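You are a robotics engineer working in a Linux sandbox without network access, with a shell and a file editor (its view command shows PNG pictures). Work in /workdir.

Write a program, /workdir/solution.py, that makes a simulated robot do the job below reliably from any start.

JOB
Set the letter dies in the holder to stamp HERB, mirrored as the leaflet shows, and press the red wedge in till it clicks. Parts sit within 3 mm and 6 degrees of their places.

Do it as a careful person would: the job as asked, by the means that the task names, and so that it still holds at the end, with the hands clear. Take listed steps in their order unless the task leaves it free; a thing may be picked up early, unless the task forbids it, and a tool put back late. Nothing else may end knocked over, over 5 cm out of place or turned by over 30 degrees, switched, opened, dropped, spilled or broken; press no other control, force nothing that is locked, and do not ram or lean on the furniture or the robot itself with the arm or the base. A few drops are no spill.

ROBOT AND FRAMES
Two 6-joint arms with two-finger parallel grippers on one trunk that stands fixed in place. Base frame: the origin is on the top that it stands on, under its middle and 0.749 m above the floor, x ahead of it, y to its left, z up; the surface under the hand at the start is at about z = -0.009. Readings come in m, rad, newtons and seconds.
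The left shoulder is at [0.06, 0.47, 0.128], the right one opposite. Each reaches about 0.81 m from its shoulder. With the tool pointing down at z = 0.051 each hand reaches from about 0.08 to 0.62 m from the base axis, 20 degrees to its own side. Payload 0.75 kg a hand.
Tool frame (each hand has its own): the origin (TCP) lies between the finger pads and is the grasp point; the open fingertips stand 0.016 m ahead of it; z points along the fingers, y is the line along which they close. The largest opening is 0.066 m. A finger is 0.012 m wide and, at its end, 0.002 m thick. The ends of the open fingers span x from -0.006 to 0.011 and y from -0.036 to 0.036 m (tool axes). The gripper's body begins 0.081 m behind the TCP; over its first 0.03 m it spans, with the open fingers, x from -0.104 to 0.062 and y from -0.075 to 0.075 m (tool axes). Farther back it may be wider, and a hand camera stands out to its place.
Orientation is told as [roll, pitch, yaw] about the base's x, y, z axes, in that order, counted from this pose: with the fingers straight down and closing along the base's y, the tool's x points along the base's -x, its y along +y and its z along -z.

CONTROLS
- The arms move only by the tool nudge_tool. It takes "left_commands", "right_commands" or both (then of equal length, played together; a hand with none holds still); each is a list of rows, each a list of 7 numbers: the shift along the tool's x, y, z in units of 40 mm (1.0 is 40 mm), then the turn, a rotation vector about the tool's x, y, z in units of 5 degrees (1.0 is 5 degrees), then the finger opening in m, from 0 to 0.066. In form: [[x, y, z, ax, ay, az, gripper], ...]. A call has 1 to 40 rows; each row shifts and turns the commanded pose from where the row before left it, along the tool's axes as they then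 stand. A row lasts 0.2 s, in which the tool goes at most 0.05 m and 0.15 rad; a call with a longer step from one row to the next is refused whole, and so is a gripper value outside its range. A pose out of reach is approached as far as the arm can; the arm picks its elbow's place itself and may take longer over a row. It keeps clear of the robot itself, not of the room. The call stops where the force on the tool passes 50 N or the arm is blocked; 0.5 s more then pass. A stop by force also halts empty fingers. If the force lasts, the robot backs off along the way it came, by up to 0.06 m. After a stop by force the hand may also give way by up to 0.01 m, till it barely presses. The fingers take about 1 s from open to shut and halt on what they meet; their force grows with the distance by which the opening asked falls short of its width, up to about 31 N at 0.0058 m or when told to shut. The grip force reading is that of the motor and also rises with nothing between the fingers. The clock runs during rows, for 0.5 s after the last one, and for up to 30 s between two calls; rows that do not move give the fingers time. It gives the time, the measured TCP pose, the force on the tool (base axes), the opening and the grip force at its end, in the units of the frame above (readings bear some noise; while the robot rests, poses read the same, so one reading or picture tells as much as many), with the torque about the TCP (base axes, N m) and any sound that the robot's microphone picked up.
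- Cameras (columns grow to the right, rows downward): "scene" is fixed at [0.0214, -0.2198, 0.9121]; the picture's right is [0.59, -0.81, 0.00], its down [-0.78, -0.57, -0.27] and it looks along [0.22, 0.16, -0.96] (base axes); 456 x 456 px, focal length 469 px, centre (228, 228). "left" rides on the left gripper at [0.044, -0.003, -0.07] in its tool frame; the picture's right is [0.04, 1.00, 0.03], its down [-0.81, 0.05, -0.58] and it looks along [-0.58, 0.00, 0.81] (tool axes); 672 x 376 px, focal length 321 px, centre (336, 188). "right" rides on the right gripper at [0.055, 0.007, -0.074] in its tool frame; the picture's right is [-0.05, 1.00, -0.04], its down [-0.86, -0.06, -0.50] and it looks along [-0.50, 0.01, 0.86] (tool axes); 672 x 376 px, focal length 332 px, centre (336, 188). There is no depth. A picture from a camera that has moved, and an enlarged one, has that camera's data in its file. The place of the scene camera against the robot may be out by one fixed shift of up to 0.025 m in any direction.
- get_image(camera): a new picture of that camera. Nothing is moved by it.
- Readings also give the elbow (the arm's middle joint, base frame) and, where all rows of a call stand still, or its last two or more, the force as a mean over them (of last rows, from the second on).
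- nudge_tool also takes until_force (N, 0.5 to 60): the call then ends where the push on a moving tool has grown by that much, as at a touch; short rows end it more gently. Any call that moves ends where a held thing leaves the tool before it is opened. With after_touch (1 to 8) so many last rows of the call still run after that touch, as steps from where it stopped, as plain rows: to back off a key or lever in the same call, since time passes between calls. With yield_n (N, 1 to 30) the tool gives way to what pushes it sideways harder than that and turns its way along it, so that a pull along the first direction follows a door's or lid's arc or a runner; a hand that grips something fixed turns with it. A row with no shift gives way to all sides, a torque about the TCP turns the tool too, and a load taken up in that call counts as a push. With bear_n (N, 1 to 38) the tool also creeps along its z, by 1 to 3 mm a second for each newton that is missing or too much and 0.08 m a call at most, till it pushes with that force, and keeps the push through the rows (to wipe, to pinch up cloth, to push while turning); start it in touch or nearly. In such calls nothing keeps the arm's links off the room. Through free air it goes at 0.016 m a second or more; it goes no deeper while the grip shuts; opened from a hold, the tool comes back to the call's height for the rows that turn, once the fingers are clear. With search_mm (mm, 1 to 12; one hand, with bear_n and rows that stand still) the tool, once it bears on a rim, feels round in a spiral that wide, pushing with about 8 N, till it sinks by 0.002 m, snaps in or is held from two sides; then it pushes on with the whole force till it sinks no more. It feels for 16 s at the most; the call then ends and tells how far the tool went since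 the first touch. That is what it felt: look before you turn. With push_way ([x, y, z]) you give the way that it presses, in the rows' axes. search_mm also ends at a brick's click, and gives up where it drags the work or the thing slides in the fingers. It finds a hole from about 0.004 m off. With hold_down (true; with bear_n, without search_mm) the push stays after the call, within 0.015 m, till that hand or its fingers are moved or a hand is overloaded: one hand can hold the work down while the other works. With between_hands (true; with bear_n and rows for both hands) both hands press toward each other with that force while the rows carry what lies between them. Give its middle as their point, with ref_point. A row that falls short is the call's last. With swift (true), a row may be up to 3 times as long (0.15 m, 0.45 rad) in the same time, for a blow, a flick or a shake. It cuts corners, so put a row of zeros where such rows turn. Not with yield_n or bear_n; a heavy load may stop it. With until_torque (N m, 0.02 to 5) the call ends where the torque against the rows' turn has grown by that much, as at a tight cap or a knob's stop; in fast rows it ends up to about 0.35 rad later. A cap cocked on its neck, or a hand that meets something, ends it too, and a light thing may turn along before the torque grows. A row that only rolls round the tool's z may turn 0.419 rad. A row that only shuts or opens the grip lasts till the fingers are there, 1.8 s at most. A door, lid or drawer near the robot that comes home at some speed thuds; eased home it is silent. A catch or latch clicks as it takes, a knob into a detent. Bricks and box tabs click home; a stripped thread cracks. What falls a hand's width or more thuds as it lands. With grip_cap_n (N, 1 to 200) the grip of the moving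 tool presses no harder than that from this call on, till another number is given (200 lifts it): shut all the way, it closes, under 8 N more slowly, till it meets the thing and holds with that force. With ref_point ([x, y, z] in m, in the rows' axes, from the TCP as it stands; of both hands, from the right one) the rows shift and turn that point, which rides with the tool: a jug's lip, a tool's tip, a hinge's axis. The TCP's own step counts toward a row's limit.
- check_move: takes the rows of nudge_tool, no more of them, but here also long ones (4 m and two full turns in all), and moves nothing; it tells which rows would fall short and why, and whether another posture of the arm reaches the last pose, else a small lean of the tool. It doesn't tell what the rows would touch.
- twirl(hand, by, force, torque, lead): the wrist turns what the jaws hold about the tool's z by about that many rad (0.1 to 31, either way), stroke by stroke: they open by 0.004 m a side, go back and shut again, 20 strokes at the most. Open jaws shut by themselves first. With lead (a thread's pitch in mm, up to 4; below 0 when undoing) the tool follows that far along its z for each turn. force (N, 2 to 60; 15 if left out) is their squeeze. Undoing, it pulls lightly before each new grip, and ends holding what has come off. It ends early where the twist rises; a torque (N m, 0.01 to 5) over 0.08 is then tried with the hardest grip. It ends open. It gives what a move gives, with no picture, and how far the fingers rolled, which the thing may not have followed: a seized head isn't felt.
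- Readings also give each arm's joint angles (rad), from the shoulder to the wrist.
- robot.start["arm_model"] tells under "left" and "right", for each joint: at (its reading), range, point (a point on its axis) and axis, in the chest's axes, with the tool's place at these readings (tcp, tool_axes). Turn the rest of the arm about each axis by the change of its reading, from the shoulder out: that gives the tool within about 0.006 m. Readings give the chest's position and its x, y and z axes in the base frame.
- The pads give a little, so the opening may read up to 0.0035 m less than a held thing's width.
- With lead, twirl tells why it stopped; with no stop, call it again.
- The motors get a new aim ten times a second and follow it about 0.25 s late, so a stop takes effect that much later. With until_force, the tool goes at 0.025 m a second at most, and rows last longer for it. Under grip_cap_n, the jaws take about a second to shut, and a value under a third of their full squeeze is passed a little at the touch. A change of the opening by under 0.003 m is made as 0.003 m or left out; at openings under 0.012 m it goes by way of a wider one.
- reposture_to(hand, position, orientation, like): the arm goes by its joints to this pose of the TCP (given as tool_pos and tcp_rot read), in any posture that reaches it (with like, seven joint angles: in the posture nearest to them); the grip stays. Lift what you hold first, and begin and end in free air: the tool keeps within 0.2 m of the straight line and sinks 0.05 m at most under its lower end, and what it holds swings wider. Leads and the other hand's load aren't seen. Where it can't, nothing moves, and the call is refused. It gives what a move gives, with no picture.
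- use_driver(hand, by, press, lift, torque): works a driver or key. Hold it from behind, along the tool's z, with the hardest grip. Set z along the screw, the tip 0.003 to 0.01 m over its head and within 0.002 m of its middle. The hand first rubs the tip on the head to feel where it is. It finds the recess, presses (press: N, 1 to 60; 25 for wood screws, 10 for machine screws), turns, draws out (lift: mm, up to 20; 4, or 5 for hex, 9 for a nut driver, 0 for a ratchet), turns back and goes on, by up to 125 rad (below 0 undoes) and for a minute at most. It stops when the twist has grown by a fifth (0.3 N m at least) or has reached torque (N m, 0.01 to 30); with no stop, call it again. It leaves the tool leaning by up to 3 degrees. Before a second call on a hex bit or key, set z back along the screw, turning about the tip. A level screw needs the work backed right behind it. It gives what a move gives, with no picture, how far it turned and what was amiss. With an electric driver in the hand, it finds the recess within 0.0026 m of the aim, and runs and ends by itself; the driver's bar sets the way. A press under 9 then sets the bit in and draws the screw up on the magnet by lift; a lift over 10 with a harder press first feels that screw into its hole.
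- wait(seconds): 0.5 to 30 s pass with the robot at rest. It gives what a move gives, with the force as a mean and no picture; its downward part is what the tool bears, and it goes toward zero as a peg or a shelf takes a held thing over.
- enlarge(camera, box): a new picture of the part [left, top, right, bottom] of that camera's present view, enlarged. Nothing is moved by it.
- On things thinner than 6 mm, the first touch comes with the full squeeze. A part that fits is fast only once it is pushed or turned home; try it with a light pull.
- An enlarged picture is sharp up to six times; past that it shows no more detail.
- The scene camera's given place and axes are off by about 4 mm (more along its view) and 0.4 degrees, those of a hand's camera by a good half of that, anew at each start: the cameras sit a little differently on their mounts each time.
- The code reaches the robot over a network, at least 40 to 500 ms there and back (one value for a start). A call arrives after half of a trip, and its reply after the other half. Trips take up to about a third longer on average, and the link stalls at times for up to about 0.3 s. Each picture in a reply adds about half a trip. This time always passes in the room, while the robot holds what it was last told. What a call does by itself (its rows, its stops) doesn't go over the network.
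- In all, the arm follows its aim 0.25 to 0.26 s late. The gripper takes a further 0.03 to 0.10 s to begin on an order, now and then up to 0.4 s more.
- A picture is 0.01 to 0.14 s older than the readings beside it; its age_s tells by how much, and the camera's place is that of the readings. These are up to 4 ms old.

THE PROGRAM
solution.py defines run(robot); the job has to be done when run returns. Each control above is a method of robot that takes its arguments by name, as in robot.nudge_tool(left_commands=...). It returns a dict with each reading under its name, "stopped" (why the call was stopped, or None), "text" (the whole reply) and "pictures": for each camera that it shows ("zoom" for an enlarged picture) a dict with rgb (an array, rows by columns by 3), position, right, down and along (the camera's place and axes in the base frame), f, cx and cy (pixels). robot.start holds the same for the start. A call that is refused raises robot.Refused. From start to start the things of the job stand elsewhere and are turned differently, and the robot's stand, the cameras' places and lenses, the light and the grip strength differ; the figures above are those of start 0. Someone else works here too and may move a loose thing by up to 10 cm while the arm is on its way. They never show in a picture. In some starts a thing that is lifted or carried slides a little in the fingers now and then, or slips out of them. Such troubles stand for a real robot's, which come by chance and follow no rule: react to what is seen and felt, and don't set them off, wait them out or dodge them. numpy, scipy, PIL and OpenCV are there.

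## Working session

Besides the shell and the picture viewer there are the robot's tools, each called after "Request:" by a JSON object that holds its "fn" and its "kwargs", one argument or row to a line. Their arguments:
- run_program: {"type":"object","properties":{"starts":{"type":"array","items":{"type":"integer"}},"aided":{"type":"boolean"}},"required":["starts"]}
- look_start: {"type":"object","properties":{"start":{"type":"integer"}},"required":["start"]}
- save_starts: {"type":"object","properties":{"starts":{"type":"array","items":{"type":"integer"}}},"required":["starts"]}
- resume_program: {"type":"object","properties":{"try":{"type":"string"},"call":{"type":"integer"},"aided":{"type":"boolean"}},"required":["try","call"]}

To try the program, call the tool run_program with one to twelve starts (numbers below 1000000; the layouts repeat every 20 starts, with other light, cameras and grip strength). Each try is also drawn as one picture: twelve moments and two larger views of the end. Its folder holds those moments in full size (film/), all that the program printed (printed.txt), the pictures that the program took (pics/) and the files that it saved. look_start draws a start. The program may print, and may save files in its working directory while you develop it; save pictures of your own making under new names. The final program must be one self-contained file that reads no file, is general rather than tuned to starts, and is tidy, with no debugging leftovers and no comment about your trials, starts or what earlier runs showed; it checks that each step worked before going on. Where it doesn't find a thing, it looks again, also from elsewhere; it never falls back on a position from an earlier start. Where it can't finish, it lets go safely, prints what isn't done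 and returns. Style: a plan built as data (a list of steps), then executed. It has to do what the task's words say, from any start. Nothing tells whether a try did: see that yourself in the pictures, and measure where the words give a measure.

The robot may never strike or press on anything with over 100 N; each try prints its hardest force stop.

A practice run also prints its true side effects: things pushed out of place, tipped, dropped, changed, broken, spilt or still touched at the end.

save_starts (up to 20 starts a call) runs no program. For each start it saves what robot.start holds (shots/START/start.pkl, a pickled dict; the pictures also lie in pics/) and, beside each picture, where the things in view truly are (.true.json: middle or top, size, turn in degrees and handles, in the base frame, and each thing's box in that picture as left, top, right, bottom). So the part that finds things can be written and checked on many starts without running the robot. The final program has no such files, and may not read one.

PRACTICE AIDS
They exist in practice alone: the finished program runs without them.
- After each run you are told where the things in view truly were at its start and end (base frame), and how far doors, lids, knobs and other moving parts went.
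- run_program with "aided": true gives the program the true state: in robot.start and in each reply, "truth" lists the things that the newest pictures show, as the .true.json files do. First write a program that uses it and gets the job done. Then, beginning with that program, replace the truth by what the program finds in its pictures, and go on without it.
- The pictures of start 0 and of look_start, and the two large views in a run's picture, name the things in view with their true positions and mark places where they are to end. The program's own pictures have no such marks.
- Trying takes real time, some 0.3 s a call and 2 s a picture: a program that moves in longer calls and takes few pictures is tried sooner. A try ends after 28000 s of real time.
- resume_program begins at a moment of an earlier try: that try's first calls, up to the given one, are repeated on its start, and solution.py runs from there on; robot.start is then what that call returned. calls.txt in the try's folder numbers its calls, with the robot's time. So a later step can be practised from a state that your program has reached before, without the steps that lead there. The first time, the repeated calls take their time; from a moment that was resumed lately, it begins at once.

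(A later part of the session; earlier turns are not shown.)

```bash
cd /workdir && cat src/1_geometry.py src/2_view.py
```

```text
"""Set the dies B, R, E, H in the soap stamp's holder and lock them with the red wedge.

Lengths are in mm, angles in rad. Things are found by fitting their edges to the
pictures; one Kalman filter holds their poses together with the errors of the arms
and the cameras. Parts go into the holder tilted, one edge first, along a wall.
"""
import copy
import itertools
import math
from collections import deque, namedtuple

import cv2
import numpy as np
from numpy.linalg import inv, norm
from scipy.ndimage import gaussian_filter1d
from scipy.spatial import ConvexHull, KDTree
from scipy.spatial.transform import Rotation

PLAN = [
    ("survey", None),
    ("insert", "B"),
    ("insert", "R"),
    ("insert", "E"),
    ("insert", "H"),
    ("insert", "wedge"),
    ("press", "wedge"),
    ("inspect", None),
]


class Trouble(Exception):
    """A step did not work out."""


# ---------------------------------------------------------------- geometry

DEG = math.pi / 180
X, Y, Z = np.eye(3)
AXES = [Z, X, -X, Y, -Y, -Z]
SLANTS = AXES + [np.array([math.cos(2.4 * i) * math.cos(a), math.sin(2.4 * i) * math.cos(a),
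                           math.sin(a)]) for i, a in enumerate(np.arcsin(np.arange(-24.5, 25) / 25))]
DOWN = np.diag([-1.0, 1.0, -1.0])


def rot(vector):
    return cv2.Rodrigues(np.array(vector, float))[0]


def rotvec(R):
    axis = np.array([R[2, 1] - R[1, 2], R[0, 2] - R[2, 0], R[1, 0] - R[0, 1]]) / 2
    sine, cosine = norm(axis), (np.trace(R[:3, :3]) - 1) / 2
    if sine < 1e-9:
        return axis if cosine > 0 else cv2.Rodrigues(R[:3, :3].copy())[0].ravel()
    return axis * math.atan2(sine, cosine) / sine


def frame(position=(0, 0, 0), R=np.eye(3)):
    T = np.eye(4)
    T[:3, :3], T[:3, 3] = R, position
    return T


def twist(six):
    return frame(six[:3], rot(six[3:]))


def untwist(T):
    return np.r_[T[:3, 3], rotvec(T)]


def apply(T, points):
    return np.asarray(points) @ T[:3, :3].T + T[:3, 3]


def scaled(T, factor):
    return frame(T[:3, 3] * factor, T[:3, :3])


def raised(T, height):
    return frame(height * Z) @ T


def slope(function, size, step=1e-5):
    """Value and Jacobian of a function at the zero vector."""
    value = function(np.zeros(size))
    return value, np.stack([(function(d) - value) / step for d in np.eye(size) * step], -1)


# ---------------------------------------------------------------- shapes
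# Each shape has its origin in the middle of its foot, at the nominal size. The
# holder's x runs toward the red dot; a seated part has the holder's axes.

PLAIN, LETTER, RED = range(3)  # any edge; bright on its inner side; red on its inner side
RIM, FLOOR = 27.0, 15.0
SLOT_START, SLOT_END, SLOT_HALF = -43.2, 29.8, 14.5
POCKET_END, POCKET_HALF = 44.3, 10.35
SEATS = {"B": -34.1, "R": -16.0, "E": 1.5, "H": 19.6, "wedge": 37.05}
LETTERS = {  # the die's width, then the mirrored letter's outline and its holes
    "B": (17.15,
          [(7.2, 11.75), (1.2, 11.75), (-1.3, 11.4), (-3.4, 10.5), (-5.0, 8.3), (-5.6, 6.2),
           (-5.5, 4.2), (-4.9, 2.5), (-3.7, 0.9), (-5.6, -0.6), (-6.6, -2.0), (-7.1, -3.5),
           (-7.2, -5.7), (-6.8, -7.5), (-6.0, -9.0), (-4.9, -10.1), (-3.2, -11.2), (0, -11.75),
           (7.2, -11.75)],
          [(-2.7, -3.3), (-1.5, -2.5), (-0.4, -2.2), (3.1, -2.1), (3.1, -7.4), (-0.3, -7.4),
           (-2.0, -6.8), (-2.8, -6.0), (-3.1, -4.9)],
          [(3.1, 7.4), (3.1, 2.3), (0.9, 2.3), (-0.6, 3.1), (-1.4, 4.7), (-1.1, 6.4), (0.5, 7.4)]),
    "R": (18.35,
          [(7.9, 11.75), (0.9, 11.65), (-1.1, 10.7), (-2.9, 8.9), (-3.7, 6.8), (-3.9, 4.0),
           (-3.3, 1.7), (-1.5, -0.7), (-3.2, -3.1), (-7.85, -11.75), (-3.2, -11.75), (0.9, -4.3),
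           (2.2, -2.8), (4.1, -2.2), (4.1, -11.75), (7.9, -11.75)],
          [(1.2, 7.2), (2.7, 7.5), (4.0, 7.4), (4.0, 2.2), (2.0, 2.2), (0.6, 3.2), (0.2, 4.4),
           (0.3, 6.2)]),
    "E": (15.95,
          [(6.7, 11.75), (-6.3, 11.75), (-6.3, 7.35), (2.25, 7.35), (2.25, 2.3), (-6.1, 2.3),
           (-6.1, -2.1), (2.25, -2.1), (2.25, -7.3), (-6.7, -7.3), (-6.7, -11.75), (6.7, -11.75)]),
    "H": (19.55,
          [(8.5, 11.7), (4.45, 11.7), (4.45, 2.2), (-4.45, 2.2), (-4.45, 11.7), (-8.5, 11.7),
           (-8.5, -11.7), (-4.45, -11.7), (-4.45, -2.2), (4.45, -2.2), (4.45, -11.7),
           (8.5, -11.7)]),
    "A": (20.6,
          [(-1.2, 11.7), (-9.0, -11.7), (-5.3, -11.7), (-3.1, -5.3), (3.1, -5.3), (5.3, -11.7),
           (9.0, -11.7), (1.4, 11.7)],
          [(0.1, 3.9), (1.6, -0.9), (-1.4, -0.9)]),
    "S": (15.0,
          [(-0.7, 11.8), (-3.0, 11.3), (-5.5, 9.9), (-5.5, 4.6), (-2.6, 6.8), (-0.4, 7.4),
           (2.0, 6.7), (2.1, 4.9), (1.3, 3.9), (-2.8, 1.2), (-4.8, -0.8), (-6.0, -3.3),
           (-6.2, -5.7), (-5.7, -8.1), (-4.5, -10.1), (-2.5, -11.5), (-0.2, -11.9), (3.2, -11.3),
           (6.1, -9.4), (6.0, -3.5), (3.8, -6.0), (1.2, -7.4), (-1.2, -7.4), (-2.3, -5.6),
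           (-0.9, -3.2), (3.3, -0.3), (5.0, 1.5), (6.1, 3.7), (6.3, 5.6), (5.8, 8.0),
           (4.4, 10.1), (2.3, 11.3)]),
    "L": (14.1,
          [(5.7, 11.7), (2.0, 11.7), (2.0, -7.3), (-5.8, -7.3), (-5.8, -11.7), (5.7, -11.7)]),
}


def edge(a, b, spacing, kind=PLAIN):
    """Samples along an edge: rows of point (3), direction (3), inward way (3) and kind."""
    a, b = np.array(a, float), np.array(b, float)
    count = max(1, int(norm(b - a) / spacing))
    along = (b - a) / norm(b - a)
    points = a + np.outer(np.arange(1, count + 1) / (count + 1), b - a)
    return np.c_[points, np.tile(np.r_[along, np.cross(Z, along), kind], (count, 1))]


def outline(corners, z, spacing, kind=PLAIN):
    pairs = zip(corners, corners[1:] + corners[:1])
    return [edge((*a, z), (*b, z), spacing, kind) for a, b in pairs]


def rectangle(x, y):
    return [(-x, -y), (x, -y), (x, y), (-x, y)]


class Shape:
    """Edge samples, the boxes that hide what lies behind them, and the body's size."""

    def __init__(self, edges, boxes=(), size=(0, 0, 0)):
        self.samples = np.vstack(edges)
        self.boxes = np.array(boxes, float)
        self.size = np.array(size, float)
        self.middle = Z * self.size[2] / 2

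    def hides(self, eye, points, margin):
        hidden = np.zeros(len(points), bool)
        ray = eye - points + 1e-9
        for low, high in self.boxes:
            a, b = (low - margin - points) / ray, (high + margin - points) / ray
            hidden |= np.maximum(np.minimum(a, b).max(1), 0) < np.maximum(a, b).min(1)
        return hidden

    def seen_from(self, eye):
        points, kinds = self.samples[:, :3], self.samples[:, 9]
        grazing = (kinds != PLAIN) & (eye[2] - points[:, 2] < 0.2 * norm(eye - points, axis=1))
        return self.samples[~grazing & ~self.hides(eye, points, -0.3)]


class WedgeShape(Shape):
    """A red block whose foot tapers; its silhouette is an edge of the red kind."""

    def __init__(self):
        rings = [(rectangle(5.45, 9.65), 0.3), (rectangle(6.65, 9.8), 5.8),
                 (rectangle(6.65, 9.8), 24.1)]
        edges = outline(*rings[0], 1.2) + outline(*rings[2], 1.2)
        for (lower, z0), (upper, z1) in zip(rings, rings[1:]):
            edges += [edge((*a, z0), (*b, z1), 1.2) for a, b in zip(lower, upper)]
        super().__init__(edges, [((-6.9, -10, 0), (6.9, 10, 24.4))], (13.8, 20, 24.4))
        self.samples[:, 6:9] = (self.middle - self.samples[:, :3]) / 10
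        self.faces = ConvexHull([(*c, z) for ring, z in rings for c in ring]).equations
        self.on_face = abs(self.samples[:, :3] @ self.faces[:, :3].T + self.faces[:, 3]) < 1e-6

    def seen_from(self, eye):
        front = self.faces @ np.r_[eye, 1] > 0
        samples = self.samples.copy()
        samples[(self.on_face & ~front).any(1), 9] = RED
        return samples[(self.on_face & front).any(1)]


def die_shape(width, *contours):
    corners = rectangle(width / 2 - 0.15, 13.85)
    edges = outline(corners, 24.8, 2) + outline(corners, 0.1, 2)
    edges += [edge((*c, 0), (*c, 25), 2.5) for c in corners]
    for contour in contours:
        edges += outline(contour, 28.05, 1.1, LETTER)
    half = width / 2
    boxes = [((-half, -14, 0), (half, 14, 25)), ((1 - half, -12, 0), (half - 1, 12, 28))]
    return Shape(edges, boxes, (width, 28, 28))


def holder_shape():
    slot = [(-43.45, -14.75), (29.95, -14.75), (29.95, -10.5), (44.45, -10.5),
            (44.45, 10.5), (29.95, 10.5), (29.95, 14.75), (-43.45, 14.75)]
    dot = [(53 + 3.8 * math.cos(a), 3.8 * math.sin(a)) for a in np.arange(20) * math.pi / 10]
    floor = outline(slot, 15.3, 3)
    edges = outline(rectangle(70, 35.5), 14.35, 3) + outline(rectangle(70, 35.5), 2.85, 6)
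    edges += outline(rectangle(58.25, 28), RIM, 3) + outline(rectangle(58.25, 28), 14.35, 6)
    edges += outline(slot, RIM, 1.5) + [floor[0], floor[6], floor[7]] + outline(dot, RIM, 9, RED)
    boxes = [((-70, -35.6, 0), (70, 35.6, 14.4)), ((-58.2, -28, 0), (-43.4, 28, RIM)),
             ((44.4, -28, 0), (58.2, 28, RIM)), ((-58.2, -28, 0), (58.2, -14.7, RIM)),
             ((-58.2, 14.7, 0), (58.2, 28, RIM)), ((29.9, -28, 0), (58.2, -10.45, RIM)),
             ((29.9, 10.45, 0), (58.2, 28, RIM))]
    return Shape(edges, boxes, (140, 72, RIM))


SHAPES = {name: die_shape(*data) for name, data in LETTERS.items()}
SHAPES.update(wedge=WedgeShape(), holder=holder_shape())
TIP = np.array([2.5, 0, 15.6])  # midway between the fingers' ends, in the tool frame


def finger_corners(opening, side, back):
    """A finger's section, `back` behind its end: inner far, inner near, outer near, outer far."""
    far, near = -2.45 - 0.347 * back, 7.45 + 0.198 * back
    inner, outer = opening / 2 - 0.2 + 0.093 * back, opening / 2 + 1.3 + 0.449 * back
    return np.array([(x, side * y, TIP[2] - back)
                     for x, y in ((far, inner), (near, inner), (near, outer), (far, outer))])


def fingers_shape(opening):
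    edges = []
    for side in (1, -1):
        end, middle, upper = (finger_corners(opening, side, back) for back in (0, 25, 40))
        edges += [edge(end[0], upper[0], 1.5), edge(end[2], middle[2], 1.2),
                  edge(end[0], end[1], 0.7)]
    return Shape(edges)


def resting(name, up):
    """A thing's pose in a frame under its middle when its direction `up` points upward."""
    shape, axis = SHAPES[name], np.cross(up, Z) + 1e-12 * Y
    R = rot(axis / norm(axis) * math.acos(up[2]))
    return frame(Z * (shape.size @ abs(up)) / 2, R) @ frame(-shape.middle)


def symmetries(name):
    """The turns after which a part looks the same."""
    return [frame(R=rot(turn * math.pi * Z)) for turn in range(2 if name in ("H", "wedge") else 1)]


def look_alikes(name):
    """The turns about its middle that change a part's looks, but hardly its outline."""
    middle = SHAPES[name].middle
    return [frame(middle, rot(quarters * math.pi / 2 * X) @ rot(half * math.pi * Z)) @ frame(-middle)
            for quarters in range(0, 4, 2 if name == "wedge" else 1)
            for half in range(2 // len(symmetries(name)))]


# ---------------------------------------------------------------- pictures

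Fit = namedtuple("Fit", "quality change information surprise samples")
NO_FIT = Fit(0.0, np.zeros(6), np.zeros((6, 6)), 0.0, 0)


def camera_pose(picture):
    u, _, vt = np.linalg.svd(np.array([picture[k] for k in ("right", "down", "along")]).T)
    return frame(np.array(picture["position"]) * 1000, u @ vt)


class View:
    """One picture, and the fitting of shapes to it. Poses are in the camera's frame."""

    def __init__(self, camera, picture):
        self.camera, self.read = camera, camera_pose(picture)
        self.f, self.centre = picture["f"], np.array([picture["cx"], picture["cy"]]) - 0.5
        self.rgb = np.asarray(picture["rgb"], np.float32)
        self.size = np.array(self.rgb.shape[1::-1])
        self.covered = np.zeros(self.rgb.shape[:2], np.uint8)
        r, g, b = cv2.split(self.rgb)
        self.redness = (r - g) / (r + g + 20)
        tones = cv2.split(22 * np.sqrt(self.rgb + 10))
        self.channels = [*tones, 0.3 * (r - 0.35 * b), 0.7 * (tones[0] - tones[1])]
        self.maps = {0: self.edge_maps()}

    def edge_maps(self):
        """For each kind of edge, a complex picture of the edges' direction and clarity."""
        smooth = [cv2.GaussianBlur(c, (0, 0), 0.8) for c in self.channels]
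        g = [(cv2.Sobel(c, -1, 1, 0) + 1j * cv2.Sobel(c, -1, 0, 1)) / 8 for c in smooth]
        doubled = self.blur(sum(c * c for c in g[:3]), 0.8)
        energy = self.blur(sum(abs(c) ** 2 for c in g[:3]), 0.8).real
        signed = [c / np.sqrt(abs(c) ** 2 + 12) for c in g[3:]]
        return np.array([doubled / (energy + 12), *signed], np.complex64)

    @staticmethod
    def blur(image, sigma):
        parts = cv2.GaussianBlur(np.dstack([image.real, image.imag]), (0, 0), sigma)
        return parts[..., 0] + 1j * parts[..., 1]

    def project(self, T, points):
        p = apply(T, points)
        return p[..., :2] / np.maximum(p[..., 2:], 1) * self.f + self.centre

    def ray(self, pixel):
        return np.r_[(pixel - self.centre) / self.f, 1]

    def shows(self, pixels, held=False):
        inside = ((pixels > 3) & (pixels < self.size - 4)).all(-1)
        u, v = np.moveaxis(np.clip(pixels, 0, self.size - 1).astype(int), -1, 0)
        return inside & ((self.covered[v, u] == 0) | held)

    def cover(self, T, points):
        hull = cv2.convexHull(np.int32(np.clip(self.project(T, points), -2e4, 2e4)))
        cv2.fillConvexPoly(self.covered, hull, 1)
        cv2.polylines(self.covered, [hull], True, 1, 9)

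    def trace(self, T, samples):
        """The samples' pixels and their unit normals, toward the inner side."""
        points = samples[:, :3]
        pixels = self.project(T, points)
        along = self.project(T, points + 0.1 * samples[:, 3:6]) - pixels
        inward = self.project(T, points + 0.1 * samples[:, 6:9]) - pixels
        normals = along[:, ::-1] * (1, -1) / (norm(along, axis=1)[:, None] + 1e-12)
        return pixels, normals * np.where((normals * inward).sum(1) < 0, -1, 1)[:, None]

    def score(self, T, samples, reach=0, stride=1):
        """How well the samples lie on edges at the best shift within reach, and that shift."""
        level = stride if reach else 0
        if level not in self.maps:
            self.maps[level] = np.array([self.blur(m, 0.6 * stride) for m in self.maps[0]])
            self.maps[level][:, self.covered > 0] = 0
            self.maps[level][:, [0, -1]] = self.maps[level][:, :, [0, -1]] = 0
        pixels, normals = self.trace(T, samples)
        kinds = samples[:, 9].astype(int)
        wanted = np.complex64(normals[:, 0] - 1j * normals[:, 1])
        wanted[kinds == PLAIN] **= 2
        shifts = stride * np.arange(-math.ceil(reach / stride), math.ceil(reach / stride) + 1)
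        u, v = (np.clip(np.rint(pixels[:, [k]]).astype(int) + shifts, 0, self.size[k] - 1)
                for k in (0, 1))
        rows = (kinds[:, None] * self.size[1] + v) * self.size[0]
        found = self.maps[level].take(rows[:, None, :] + u[:, :, None])
        scores = np.einsum("n,nuv->uv", wanted, found).real / len(samples)
        return scores.max(), shifts[list(np.unravel_index(scores.argmax(), scores.shape))]

    def search(self, T, samples, prior):
        """The change of pose, within what the prior allows, that puts the shape on its edges."""
        root = np.linalg.cholesky(prior)
        pixels, J = slope(lambda d: self.project(T @ twist(root @ d), samples[:, :3]), 6)
        drift = J.mean(0)
        reach = np.clip(3.2 * norm(drift, 2), 4, 150)
        stride = int(np.clip(min(reach / 10, np.ptp(pixels, axis=0).max() / 20), 1, 5))
        to_shift = np.linalg.pinv(drift)
        in_place = np.eye(6) - to_shift @ drift
        _, sizes, ways = np.linalg.svd(J.reshape(-1, 6) @ in_place, full_matrices=False)
        counts = np.minimum(1.8 * sizes / math.sqrt(len(samples)) / max(stride, 2), 6).astype(int)
        grids = [np.linspace(-2.6, 2.6, 2 * n + 1) * n / (n + 0.3) for n in counts]
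        few = samples[::len(samples) // 200 + 1]
        results = []
        for steps in itertools.product(*grids):
            if norm(steps) < 3.2:
                change = in_place @ ways.T @ steps
                score, shift = self.score(T @ twist(root @ change), few, reach, stride)
                change = change + to_shift @ shift
                results.append((score * (1 - 0.005 * change @ change), root @ change))
        return max(results, key=lambda r: r[0])[1], stride

    def nearest_edges(self, pixels, normals, kinds, width):
        """The way along each normal to the edge nearby, and how far to trust it."""
        steps = np.arange(-3 * width - 3, 3 * width + 3.1, 0.5)
        aside = np.array([-1.2, 0, 1.2])[:, None, None] * (normals[:, ::-1] * (1, -1))
        grid = (pixels + aside)[:, :, None] + steps[:, None] * normals[:, None]
        grid = np.float32(grid).reshape(-1, len(steps), 2)
        cuts = [cv2.remap(c, grid, None, cv2.INTER_LINEAR, borderMode=cv2.BORDER_REPLICATE)
                for c in self.channels]
        cuts = np.reshape(cuts, (5, 3, len(pixels), -1)).mean(1)
        rise = 2 * gaussian_filter1d(cuts, 1.2, order=1, mode="nearest")
        energy = np.array([(rise[:3] ** 2).mean(0), *np.maximum(rise[3:], 0) ** 2])
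        energy = gaussian_filter1d(energy[kinds, np.arange(len(kinds))], 1.2)
        window = np.exp(-0.5 * (steps / width) ** 2)
        total = energy @ window + 1e-9
        offsets = energy @ (window * steps) / total
        spread = energy @ (window * steps ** 2) / total - offsets ** 2
        return offsets, total / (total + 6 * window.sum()) / (spread + 0.3)

    def fit(self, T, visible, prior):
        """Fit a shape expected at T. `visible` gives the samples in view at a pose."""
        samples = visible(T)
        if len(samples) < 20:
            return NO_FIT
        change, stride = self.search(T, samples, prior)
        stiffness = inv(prior)
        for width in [w for w in (5, 4, 3, 2) if w <= stride + 1] + [1.5, 1.2, 1.2]:
            samples = visible(T @ twist(change))
            if len(samples) < 20:
                return NO_FIT
            kinds = samples[:, 9].astype(int)
            _, J = slope(lambda d: self.project(T @ twist(change + d), samples[:, :3]), 6)
            for _ in range(3):
                pixels, normals = self.trace(T @ twist(change), samples)
                offsets, weights = self.nearest_edges(pixels, normals, kinds, width)
                weights *= np.where(kinds == PLAIN, 0.6, 1) / (1 + (2 * offsets / width) ** 2)
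                across = np.einsum("nk,nkj->nj", normals, J)
                information = across.T @ (across * weights[:, None])
                pull = 1.4 * across.T @ (weights * offsets) - stiffness @ change
                change = change + np.linalg.solve(information + stiffness, pull)
        T = T @ twist(change)
        quality, marked = self.score(T, samples)[0], kinds != PLAIN
        if marked.sum() >= 25:
            misses = offsets[marked] / max(1, 0.35 * self.f / T[2, 3])
            quality = (quality + self.score(T, samples[marked])[0]) / 2
            quality -= np.minimum(misses ** 2, 1).mean()
        return Fit(quality, change, information, change @ stiffness @ change, len(samples))

    def blobs(self, density):
        """Pixels of red and of brass patches; density is the picture's pixels per mm."""
        r, g, b = cv2.split(cv2.GaussianBlur(self.rgb, (0, 0), 0.8))
        ground = cv2.medianBlur(np.uint8(self.rgb), 2 * min(int(45 * density), 100) + 1)
        r0, g0, _ = cv2.split(np.float32(ground))
        redness = (r - g) / (r + g + 20)
        red = (redness > 0.2) & (g - b < 0.45 * (r - g))
        brass = (redness > np.minimum((r0 - g0) / (r0 + g0 + 20) + 0.07, 0.03)) & (redness > -0.05)
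        brass &= (g - b > 0.1 * (g + b + 20)) & ((r > 1.3 * r0) | (g < 0.7 * g0)) & ~red
        join = np.ones((2 * int(2.5 * density) + 1,) * 2, np.uint8)
        found = []
        for kind, mask, least in ((RED, red, 15), (LETTER, brass, 100)):
            mask = cv2.morphologyEx(np.uint8(mask & (self.covered == 0)), cv2.MORPH_CLOSE, join)
            _, labels, stats, _ = cv2.connectedComponentsWithStats(mask)
            for label, area in enumerate(stats[:, 4] / density ** 2):
                if label and least < area < 5000:
                    pixels = np.argwhere(labels == label)[:, ::-1]
                    longest = np.linalg.eigh(np.cov(pixels.T))[1][:, 1]
                    parts = np.array_split(pixels[np.argsort(pixels @ longest)], area // 1250 + 1)
                    found += [(kind, part.mean(0)) for part in parts]
        return found
```

```bash
cd /workdir && cat src/3_arm.py src/4_world.py
```

```text
# ---------------------------------------------------------------- arms

class Arm:
    """Kinematics and motion of one arm, in terms of its own readings."""

    UPPER, FORE, HAND = math.hypot(300, 59.55), 300.0, 199.7
    BEND = math.atan2(59.55, 300)
    LOWEST = np.array([-0.6, -1.2, 0.45, -2.8, 0.2, -2.98])
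    HIGHEST = np.array([2.2, 1.19, 2.7, 2.8, 2.15, 2.98])
    SAG = np.array([0, 44, 38, 90, 60, 0]) / 1e6  # under the arm's weight, per mm of lever
    GIVE = np.array([0, 4.3, 4.3, 0, 0, 0]) / 1e6  # under a push, per N and mm of lever

    def __init__(self, robot, side, sounds):
        self.robot, self.side, self.sounds = robot, side, sounds
        self.sign = 1 if side == "right" else -1
        self.shoulder = np.array([60, -470 * self.sign, 128])
        self.take(robot.start)
        self.mount = inv(self.fk(self.joints)) @ camera_pose(robot.start["pictures"][side])
        self.opening = 66.0
        self.slack = np.array([4.5, 11.5, 7, 0.8, 0.5, 2.5]) / 1000  # lag by friction
        self.drift = np.zeros(6)
        # The hand begins commanded straight down; its tilt is the sag of shoulder and elbow.
        sag = np.clip(self.joints @ (0, 1, 1, 0, 1, 0) - math.pi, 0, 0.04)
        self.command = self.fk(self.joints - sag * np.array([0, 0.5, 0.5, 0, 0, 0]))

    def fk(self, q):
        waist = rot(self.sign * q[0] * Z)
        upper, fore = waist @ rot((q[1] + self.BEND) * Y), waist @ rot((q[1] + q[2]) * Y)
        R = fore @ rot(self.sign * q[3] * Z) @ rot(q[4] * Y) @ rot(self.sign * q[5] * Z)
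        return frame(self.shoulder + (self.UPPER * upper + self.FORE * fore + self.HAND * R) @ Z, R)

    def ik(self, T):
        """Joint angles for a pose or a stack of poses; the arm is straight if out of reach."""
        x, y, z = (T[..., :3, 3] - self.HAND * T[..., :3, 2] - self.shoulder).T
        heading, pitch = np.arctan2(y, x), np.arctan2(np.hypot(x, y), z)
        span = np.clip(np.sqrt(x * x + y * y + z * z), 50, self.UPPER + self.FORE - 0.01)
        share = (span ** 2 + self.UPPER ** 2 - self.FORE ** 2) / (2 * span)
        upper = pitch - np.arccos(share / self.UPPER)
        fore = pitch + np.arccos((span - share) / self.FORE)
        undo = Rotation.from_euler("zy", np.stack([-heading, -fore], -1)).as_matrix()
        M = np.moveaxis(undo @ T[..., :3, :3], (-2, -1), (0, 1))
        return np.stack([self.sign * heading, upper - self.BEND, fore - upper + self.BEND,
                         self.sign * np.arctan2(M[1, 2], M[0, 2]), np.arccos(M[2, 2].clip(-1, 1)),
                         self.sign * np.arctan2(M[2, 1], -M[2, 0])], -1)

    def room(self, joints):
        return np.minimum(joints - self.LOWEST, self.HIGHEST - joints).min(-1)

    def take(self, reply):
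        """Read the joints, refined by the finer reading of the tool's position."""
        coarse = np.delete(reply[f"{self.side}_joint angles"], 2)
        position, J = slope(lambda d: self.fk(coarse + d)[:3, 3], 6)
        miss = np.array(reply[f"{self.side}_tool_pos"]) * 1000 - position
        self.joints = coarse + J.T @ np.linalg.solve(J @ J.T + 400 ** 2 * np.eye(3), miss)
        self.width = reply[f"{self.side}_grip_width"] * 1000
        self.sounds.add(str(reply.get("heard")))
        self.reply = reply

    def send(self, poses):
        for first in range(0, len(poses), 40):
            rows = []
            for T in poses[first:first + 40]:
                step = untwist(inv(self.command) @ T) / np.repeat([40, 5 * DEG], 3)
                rows.append([*step.tolist(), float(self.opening) / 1000])
                self.command = T
            self.take(self.robot.nudge_tool(**{f"{self.side}_commands": rows}))
            if self.reply["stopped"]:
                self.command = self.fk(self.joints)
                raise Trouble(f"the {self.side} arm stopped: {self.reply['stopped']}")

    def follow(self, path, pace=1.0):
        """Command the joints through the given angles, in rows as short as the pace asks."""
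        poses, last = [], self.ik(self.command)
        for joints in path:
            step = untwist(inv(self.fk(last)) @ self.fk(joints))
            count = int(max(norm(step[:3]) / 30, norm(step[3:]) / 0.12) / pace) + 1
            poses += [self.fk(q) for q in np.linspace(last, joints, count + 1)[1:]]
            last = joints
        self.send(poses + poses[-1:])

    def lead(self, joints, way=0):
        """What to add to the command so that joints moving that way come to rest on it."""
        lever = slope(lambda d: apply(self.fk(joints + d), -100 * Z), 6)[1][2]
        return self.drift + self.SAG * lever + self.slack * np.sign(way)

    def glide(self, path, pace=1.0):
        """Take up the slack where the path begins, then move along it."""
        ways = np.diff(path, axis=0)
        self.follow([q + self.lead(q, way) for q, way in zip(path, [ways[0], *ways])], pace)

    def creep(self, goal, free):
        """A slow move. In free air, what it falls short by corrects the next one."""
        start, way = self.joints, np.sign(goal - self.joints)
        self.glide([start, goal], 0.2)
        if free:
            lag = self.ik(self.command) - self.joints - self.lead(self.joints)
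            moved = (self.joints - start) * way > 0.0015
            surprise = lag - np.where(moved, self.slack * way, lag.clip(-self.slack, self.slack))
            surprise = surprise.clip(-0.008, 0.008)
            self.drift = (self.drift + 0.6 * surprise).clip(-0.025, 0.025)
            self.slack[:3] = (self.slack + 0.15 * surprise * way).clip(0.002, 0.02)[:3]

    def spare(self, goal, point, leeway):
        """Joint angles that put a point of the tool where the goal does, left to the wrist
        as long as the sticky waist, shoulder and elbow are within the leeway of the goal."""
        wanted = self.fk(goal)
        movers = abs(goal - self.joints) >= (leeway[0], 0, leeway[2], 0, 0, 0)

        def miss(joints):
            T = self.fk(joints)
            return np.r_[(apply(T, point) - apply(wanted, point)) * (1, 1, 0.15),
                         8 * rotvec(T @ inv(wanted))]

        for _ in range(2):
            joints = np.where(movers, goal, self.joints)
            error, J = slope(lambda d: miss(joints + d), 6)
            joints[movers] -= np.linalg.pinv(J[:, movers]) @ error
            movers[1] = abs(joints[1] - self.joints[1]) >= leeway[1]
        return joints

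    def bear(self, joints, force):
        """Push straight down with the fingertips from a posture in which they touch."""
        lever = slope(lambda d: apply(self.fk(joints + d), TIP), 6)[1][2]
        self.follow([joints + self.lead(joints) - self.GIVE * lever * force], 0.1)

    def grip(self, opening):
        self.opening = opening
        self.send([self.command] * 4)


# ---------------------------------------------------------------- what is known

Thing = namedtuple("Thing", "name parent base rest")
PARTS = [name for step, name in PLAN if step == "insert"]


def spread(xy, z, tilt, yaw):
    return np.array([xy, xy, z, tilt * DEG, tilt * DEG, yaw * DEG])


FAINT, GOOD, SURE = 0.3, 0.55, 0.72  # qualities of a fit: it is there; to follow it; to name it


class World:
    """A Kalman filter over the table's height, the things and the robot's own errors."""

    PLAY = np.array([0.08, 0.08, 0.08, 0.3, 0.25, 0.3]) * DEG
    SLIP = np.array([1.5, 0.3, 2.5, DEG / 2, 4 * DEG, DEG / 2])  # of a held part, in the tool's axes

    def __init__(self, arms):
        self.arms, self.things, self.index = arms, {}, {}
        self.missing = set(SHAPES)
        self.x, self.P = np.zeros(0), np.zeros((0, 0))
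        self.postures = {side: arm.joints for side, arm in arms.items()}
        self.reset("table", [8])
        self.reset("scale", [0.045])
        self.reset("scene", spread(12, 14, 0.5, 0.5))
        for side in arms:
            self.reset((side, "joints"), np.array([1.2, 0.5, 0.5, 3, 3, 3.5]) * DEG)
            self.reset((side, "play"), self.PLAY)
            self.reset((side, "mount"), spread(1.8, 3.3, 0.28, 0.28))

    def copy(self):
        return copy.deepcopy(self, {id(self.arms): self.arms})

    def reset(self, key, sigmas):
        if key not in self.index:
            self.index[key] = len(self.x) + np.arange(len(sigmas))
            self.x, self.P = (np.pad(a, (0, len(sigmas))) for a in (self.x, self.P))
        self.fade(key, 0, sigmas)

    def fade(self, key, kept, sigmas):
        """Keep a share of what is known about a key, and add fresh uncertainty."""
        i = self.index[key]
        self.x[i] *= kept
        self.P[i] *= kept
        self.P[:, i] *= kept
        self.P[i, i] += np.square(sigmas)

    def __getitem__(self, key):
        return self.x[self.index[key]]

    def table(self):
        return self["table"][0] - 6

    def scale(self, key=None):
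        return 1 + self["scale"][0] + (self[key][6] if key else 0)

    def offsets(self, side):
        return self[side, "joints"] + self[side, "play"]

    def joints_for(self, arm, T):
        return arm.ik(T) - self.offsets(arm.side)

    def pose(self, key):
        """The true pose of the table, a hand or a thing."""
        if key == "table":
            return frame(self.table() * Z)
        if key in self.arms:
            return self.arms[key].fk(self.arms[key].joints + self.offsets(key))
        _, parent, base, rest = self.things[key]
        return self.pose(parent) @ base @ twist(self[key][:6]) @ scaled(rest, self.scale(key))

    def middle(self, key):
        return apply(self.pose(key), SHAPES[self.things[key].name].middle * self.scale(key))

    def camera(self, view):
        if view.camera == "scene":
            return view.read @ twist(self["scene"])
        arm = self.arms[view.camera]
        mount = inv(arm.fk(arm.joints)) @ view.read @ twist(self[arm.side, "mount"])
        return self.pose(arm.side) @ mount

    def put(self, key, thing, sigmas):
        self.things[key] = thing
        self.reset(key, [*sigmas, 0.002 if thing.name in PARTS + ["holder"] else 0.05])

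    def attach(self, name, side):
        """From now on the thing moves with a hand."""
        local, middle = inv(self.pose(side)) @ self.pose(name), SHAPES[name].middle
        base, rest = frame(apply(local, middle * self.scale())), scaled(local, 0) @ frame(-middle)
        self.put(name, Thing(name, side, base, rest), spread(1, 1, 0.7, 1))

    def loosen(self, key, sigmas):
        self.fade(key, 1, [*sigmas, 0])

    def forget(self, key):
        """Give a thing up as missing. What sits in it is found again along with it."""
        self.missing.add(key)
        if not self.children(key):
            del self.things[key]

    def children(self, parent):
        return [key for key, thing in self.things.items() if thing.parent == parent]

    def view(self, camera, picture):
        """A view of the present moment, with the fingers blanked out."""
        view = View(camera, picture)
        if camera in self.arms:
            arm = self.arms[camera]
            kept = math.exp(-norm(arm.joints - self.postures[camera]) / 1.5 - 0.01)
            self.fade((camera, "play"), kept, self.PLAY * math.sqrt(1 - kept ** 2))
            self.postures[camera] = arm.joints
            for side in (1, -1):
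                corners = [finger_corners(arm.width, side, back) for back in (0, 60)]
                view.cover(inv(self.camera(view)) @ self.pose(camera), np.vstack(corners))
        return view

    def predict(self, function, doubt=0.003):
        """A pose that depends on the state, its Jacobian and its covariance."""
        state, T = self.x, function()

        def change(step):
            self.x = state + step
            return untwist(inv(T) @ function())

        H = slope(change, len(state))[1]
        self.x = state
        S = H @ self.P @ H.T
        return T, H, S + np.diag(doubt * np.diag(S) + spread(0.1, 0.2, 0.15, 0.1) ** 2)

    def correct(self, H, prior, fit):
        gain, information = self.P @ H.T, 0.1 * fit.information
        self.x = self.x + gain @ np.linalg.solve(prior, fit.change)
        P = self.P - gain @ np.linalg.solve(np.eye(6) + information @ prior, information) @ gain.T
        self.P = (P + P.T) / 2

    def calibrate_mount(self, side, picture):
        """Find a hand camera's place from the outlines of its open fingers."""
        view, samples = View(side, picture), fingers_shape(self.arms[side].width).samples
        T, H, prior = self.predict(lambda: inv(self.camera(view)) @ self.pose(side))
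        fit = view.fit(T, lambda T: samples[view.shows(view.project(T, samples[:, :3]))], prior)
        if fit.quality > 0.4:
            self.correct(H, prior, fit)

    def in_camera(self, view, key):
        return scaled(inv(self.camera(view)) @ self.pose(key), 1 / self.scale(key))

    def visible(self, view, key, T):
        """The thing's samples that the picture shows if it is at T."""
        eye, pose = inv(T)[:3, 3], self.pose(key)
        samples = SHAPES[self.things[key].name].seen_from(eye)
        held = self.things[key].parent == view.camera
        samples = samples[view.shows(view.project(T, samples[:, :3]), held)]
        if pose[2, 2] < 0.95:  # a letter outshines its flanks only while it faces upward
            samples[samples[:, 9] == LETTER, 9] = PLAIN
        for other, thing in self.things.items():
            if other != key and len(samples):
                M = scaled(inv(self.pose(other)) @ pose, 1 / self.scale())
                margin = 1.5 if thing.parent in self.arms else -0.4
                hidden = SHAPES[thing.name].hides(apply(M, eye), apply(M, samples[:, :3]), margin)
                samples = samples[~hidden]
        return samples

    def observe(self, view, key, least=GOOD):
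        """Fit a thing to a view, and take the result in if it is good enough."""
        if len(self.visible(view, key, self.in_camera(view, key))) < 20:
            return NO_FIT
        T, H, prior = self.predict(lambda: self.in_camera(view, key))
        fit = view.fit(T, lambda T: self.visible(view, key, T), prior)
        if fit.quality > least:
            self.correct(H, prior, fit)
        return fit

    def trial(self, view, thing, sigmas):
        """The fit of a known thing, or of a variant of it; what is known stays as it is."""
        world = self.copy()
        world.things[thing.name] = thing
        world.loosen(thing.name, sigmas)
        return world.observe(view, thing.name)

    def track(self, view, key, sigmas, least=GOOD):
        """Observe a thing that may have been shifted by about the sigmas. Whether it is there."""
        still, shifted = (self.trial(view, self.things[key], s) for s in (sigmas / 20, sigmas))
        moved = shifted.quality > max(still.quality + 0.12, least)
        self.loosen(key, sigmas if moved else sigmas / 20)
        return self.observe(view, key, least).quality > least

    def watch(self, view, key):
        """Measure a held part anew if it has slid in the fingers. Whether it is seen there."""
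        still = self.trial(view, self.things[key], self.SLIP / 10)
        if still.quality < FAINT or still.surprise > 13:
            for sigmas in (self.SLIP, 2.5 * self.SLIP):
                if self.trial(view, self.things[key], sigmas).quality > max(still.quality - 0.1, FAINT):
                    self.loosen(key, sigmas)
                    return self.observe(view, key, FAINT).quality > FAINT
        return still.quality > 0

    def discover(self, view, thing):
        """Take up a thing, flat on the table or propped up, where the view shows it."""
        key, propped = thing.name, thing.base[2, 3] > 0
        self.missing.discard(key)
        self.put(key, thing, spread(100, 12, 7, 7) if propped else spread(100, 0.1, 0.2, 5))
        T, H, prior = self.predict(lambda: self.in_camera(view, key), 0)
        ray = T[:3, 3] @ T[:3, :3] / norm(T[:3, 3])
        self.correct(H, prior, NO_FIT._replace(information=np.pad(np.eye(3) - np.outer(ray, ray),
                                                                  (0, 3))))
        return self.observe(view, key)

    def ground(self, view, pixel, height):
        """Where a pixel's ray comes down to a height above the table."""
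        camera = self.camera(view)
        ray = camera[:3, :3] @ view.ray(pixel)
        return camera[:3, 3] + ray * (self.table() + height - camera[2, 3]) / min(ray[2], -0.01)

    def identify(self, view, spot, options, lift=0):
        """The quality and the thing for the likeliest of the options (name, way that is up)."""
        eye, scale = inv(self.camera(view)), self.scale()
        density = view.f / apply(eye, spot)[2]
        guesses = []
        for name, up in options:
            rest = frame(-41 * X) if name == "holder" else resting(name, up)
            found = []
            for yaw in np.arange(0, 360, 3 if name == "holder" else 10) * DEG:
                base = frame((*spot[:2], lift), rot(yaw * Z))
                T = scaled(eye @ self.pose("table") @ base, 1 / scale) @ rest
                samples = SHAPES[name].seen_from(inv(T)[:3, 3])
                score, shift = view.score(T, samples[::len(samples) // 120 + 1], 12 * density,
                                          max(1, round(density)))
                place = self.ground(view, view.project(eye, spot) + shift, spot[2] - self.table())
                base[:2, 3] = place[:2]
                found.append((score, Thing(name, "table", base, rest)))
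            guesses += [b for a, b, c in zip(found[-1:] + found, found, found[1:] + found)
                        if b[0] >= max(a[0], c[0])]
        guesses.sort(key=lambda guess: -guess[0])
        return max(((self.copy().discover(view, thing).quality, thing) for _, thing in guesses[:5]),
                   key=lambda result: result[0])
```

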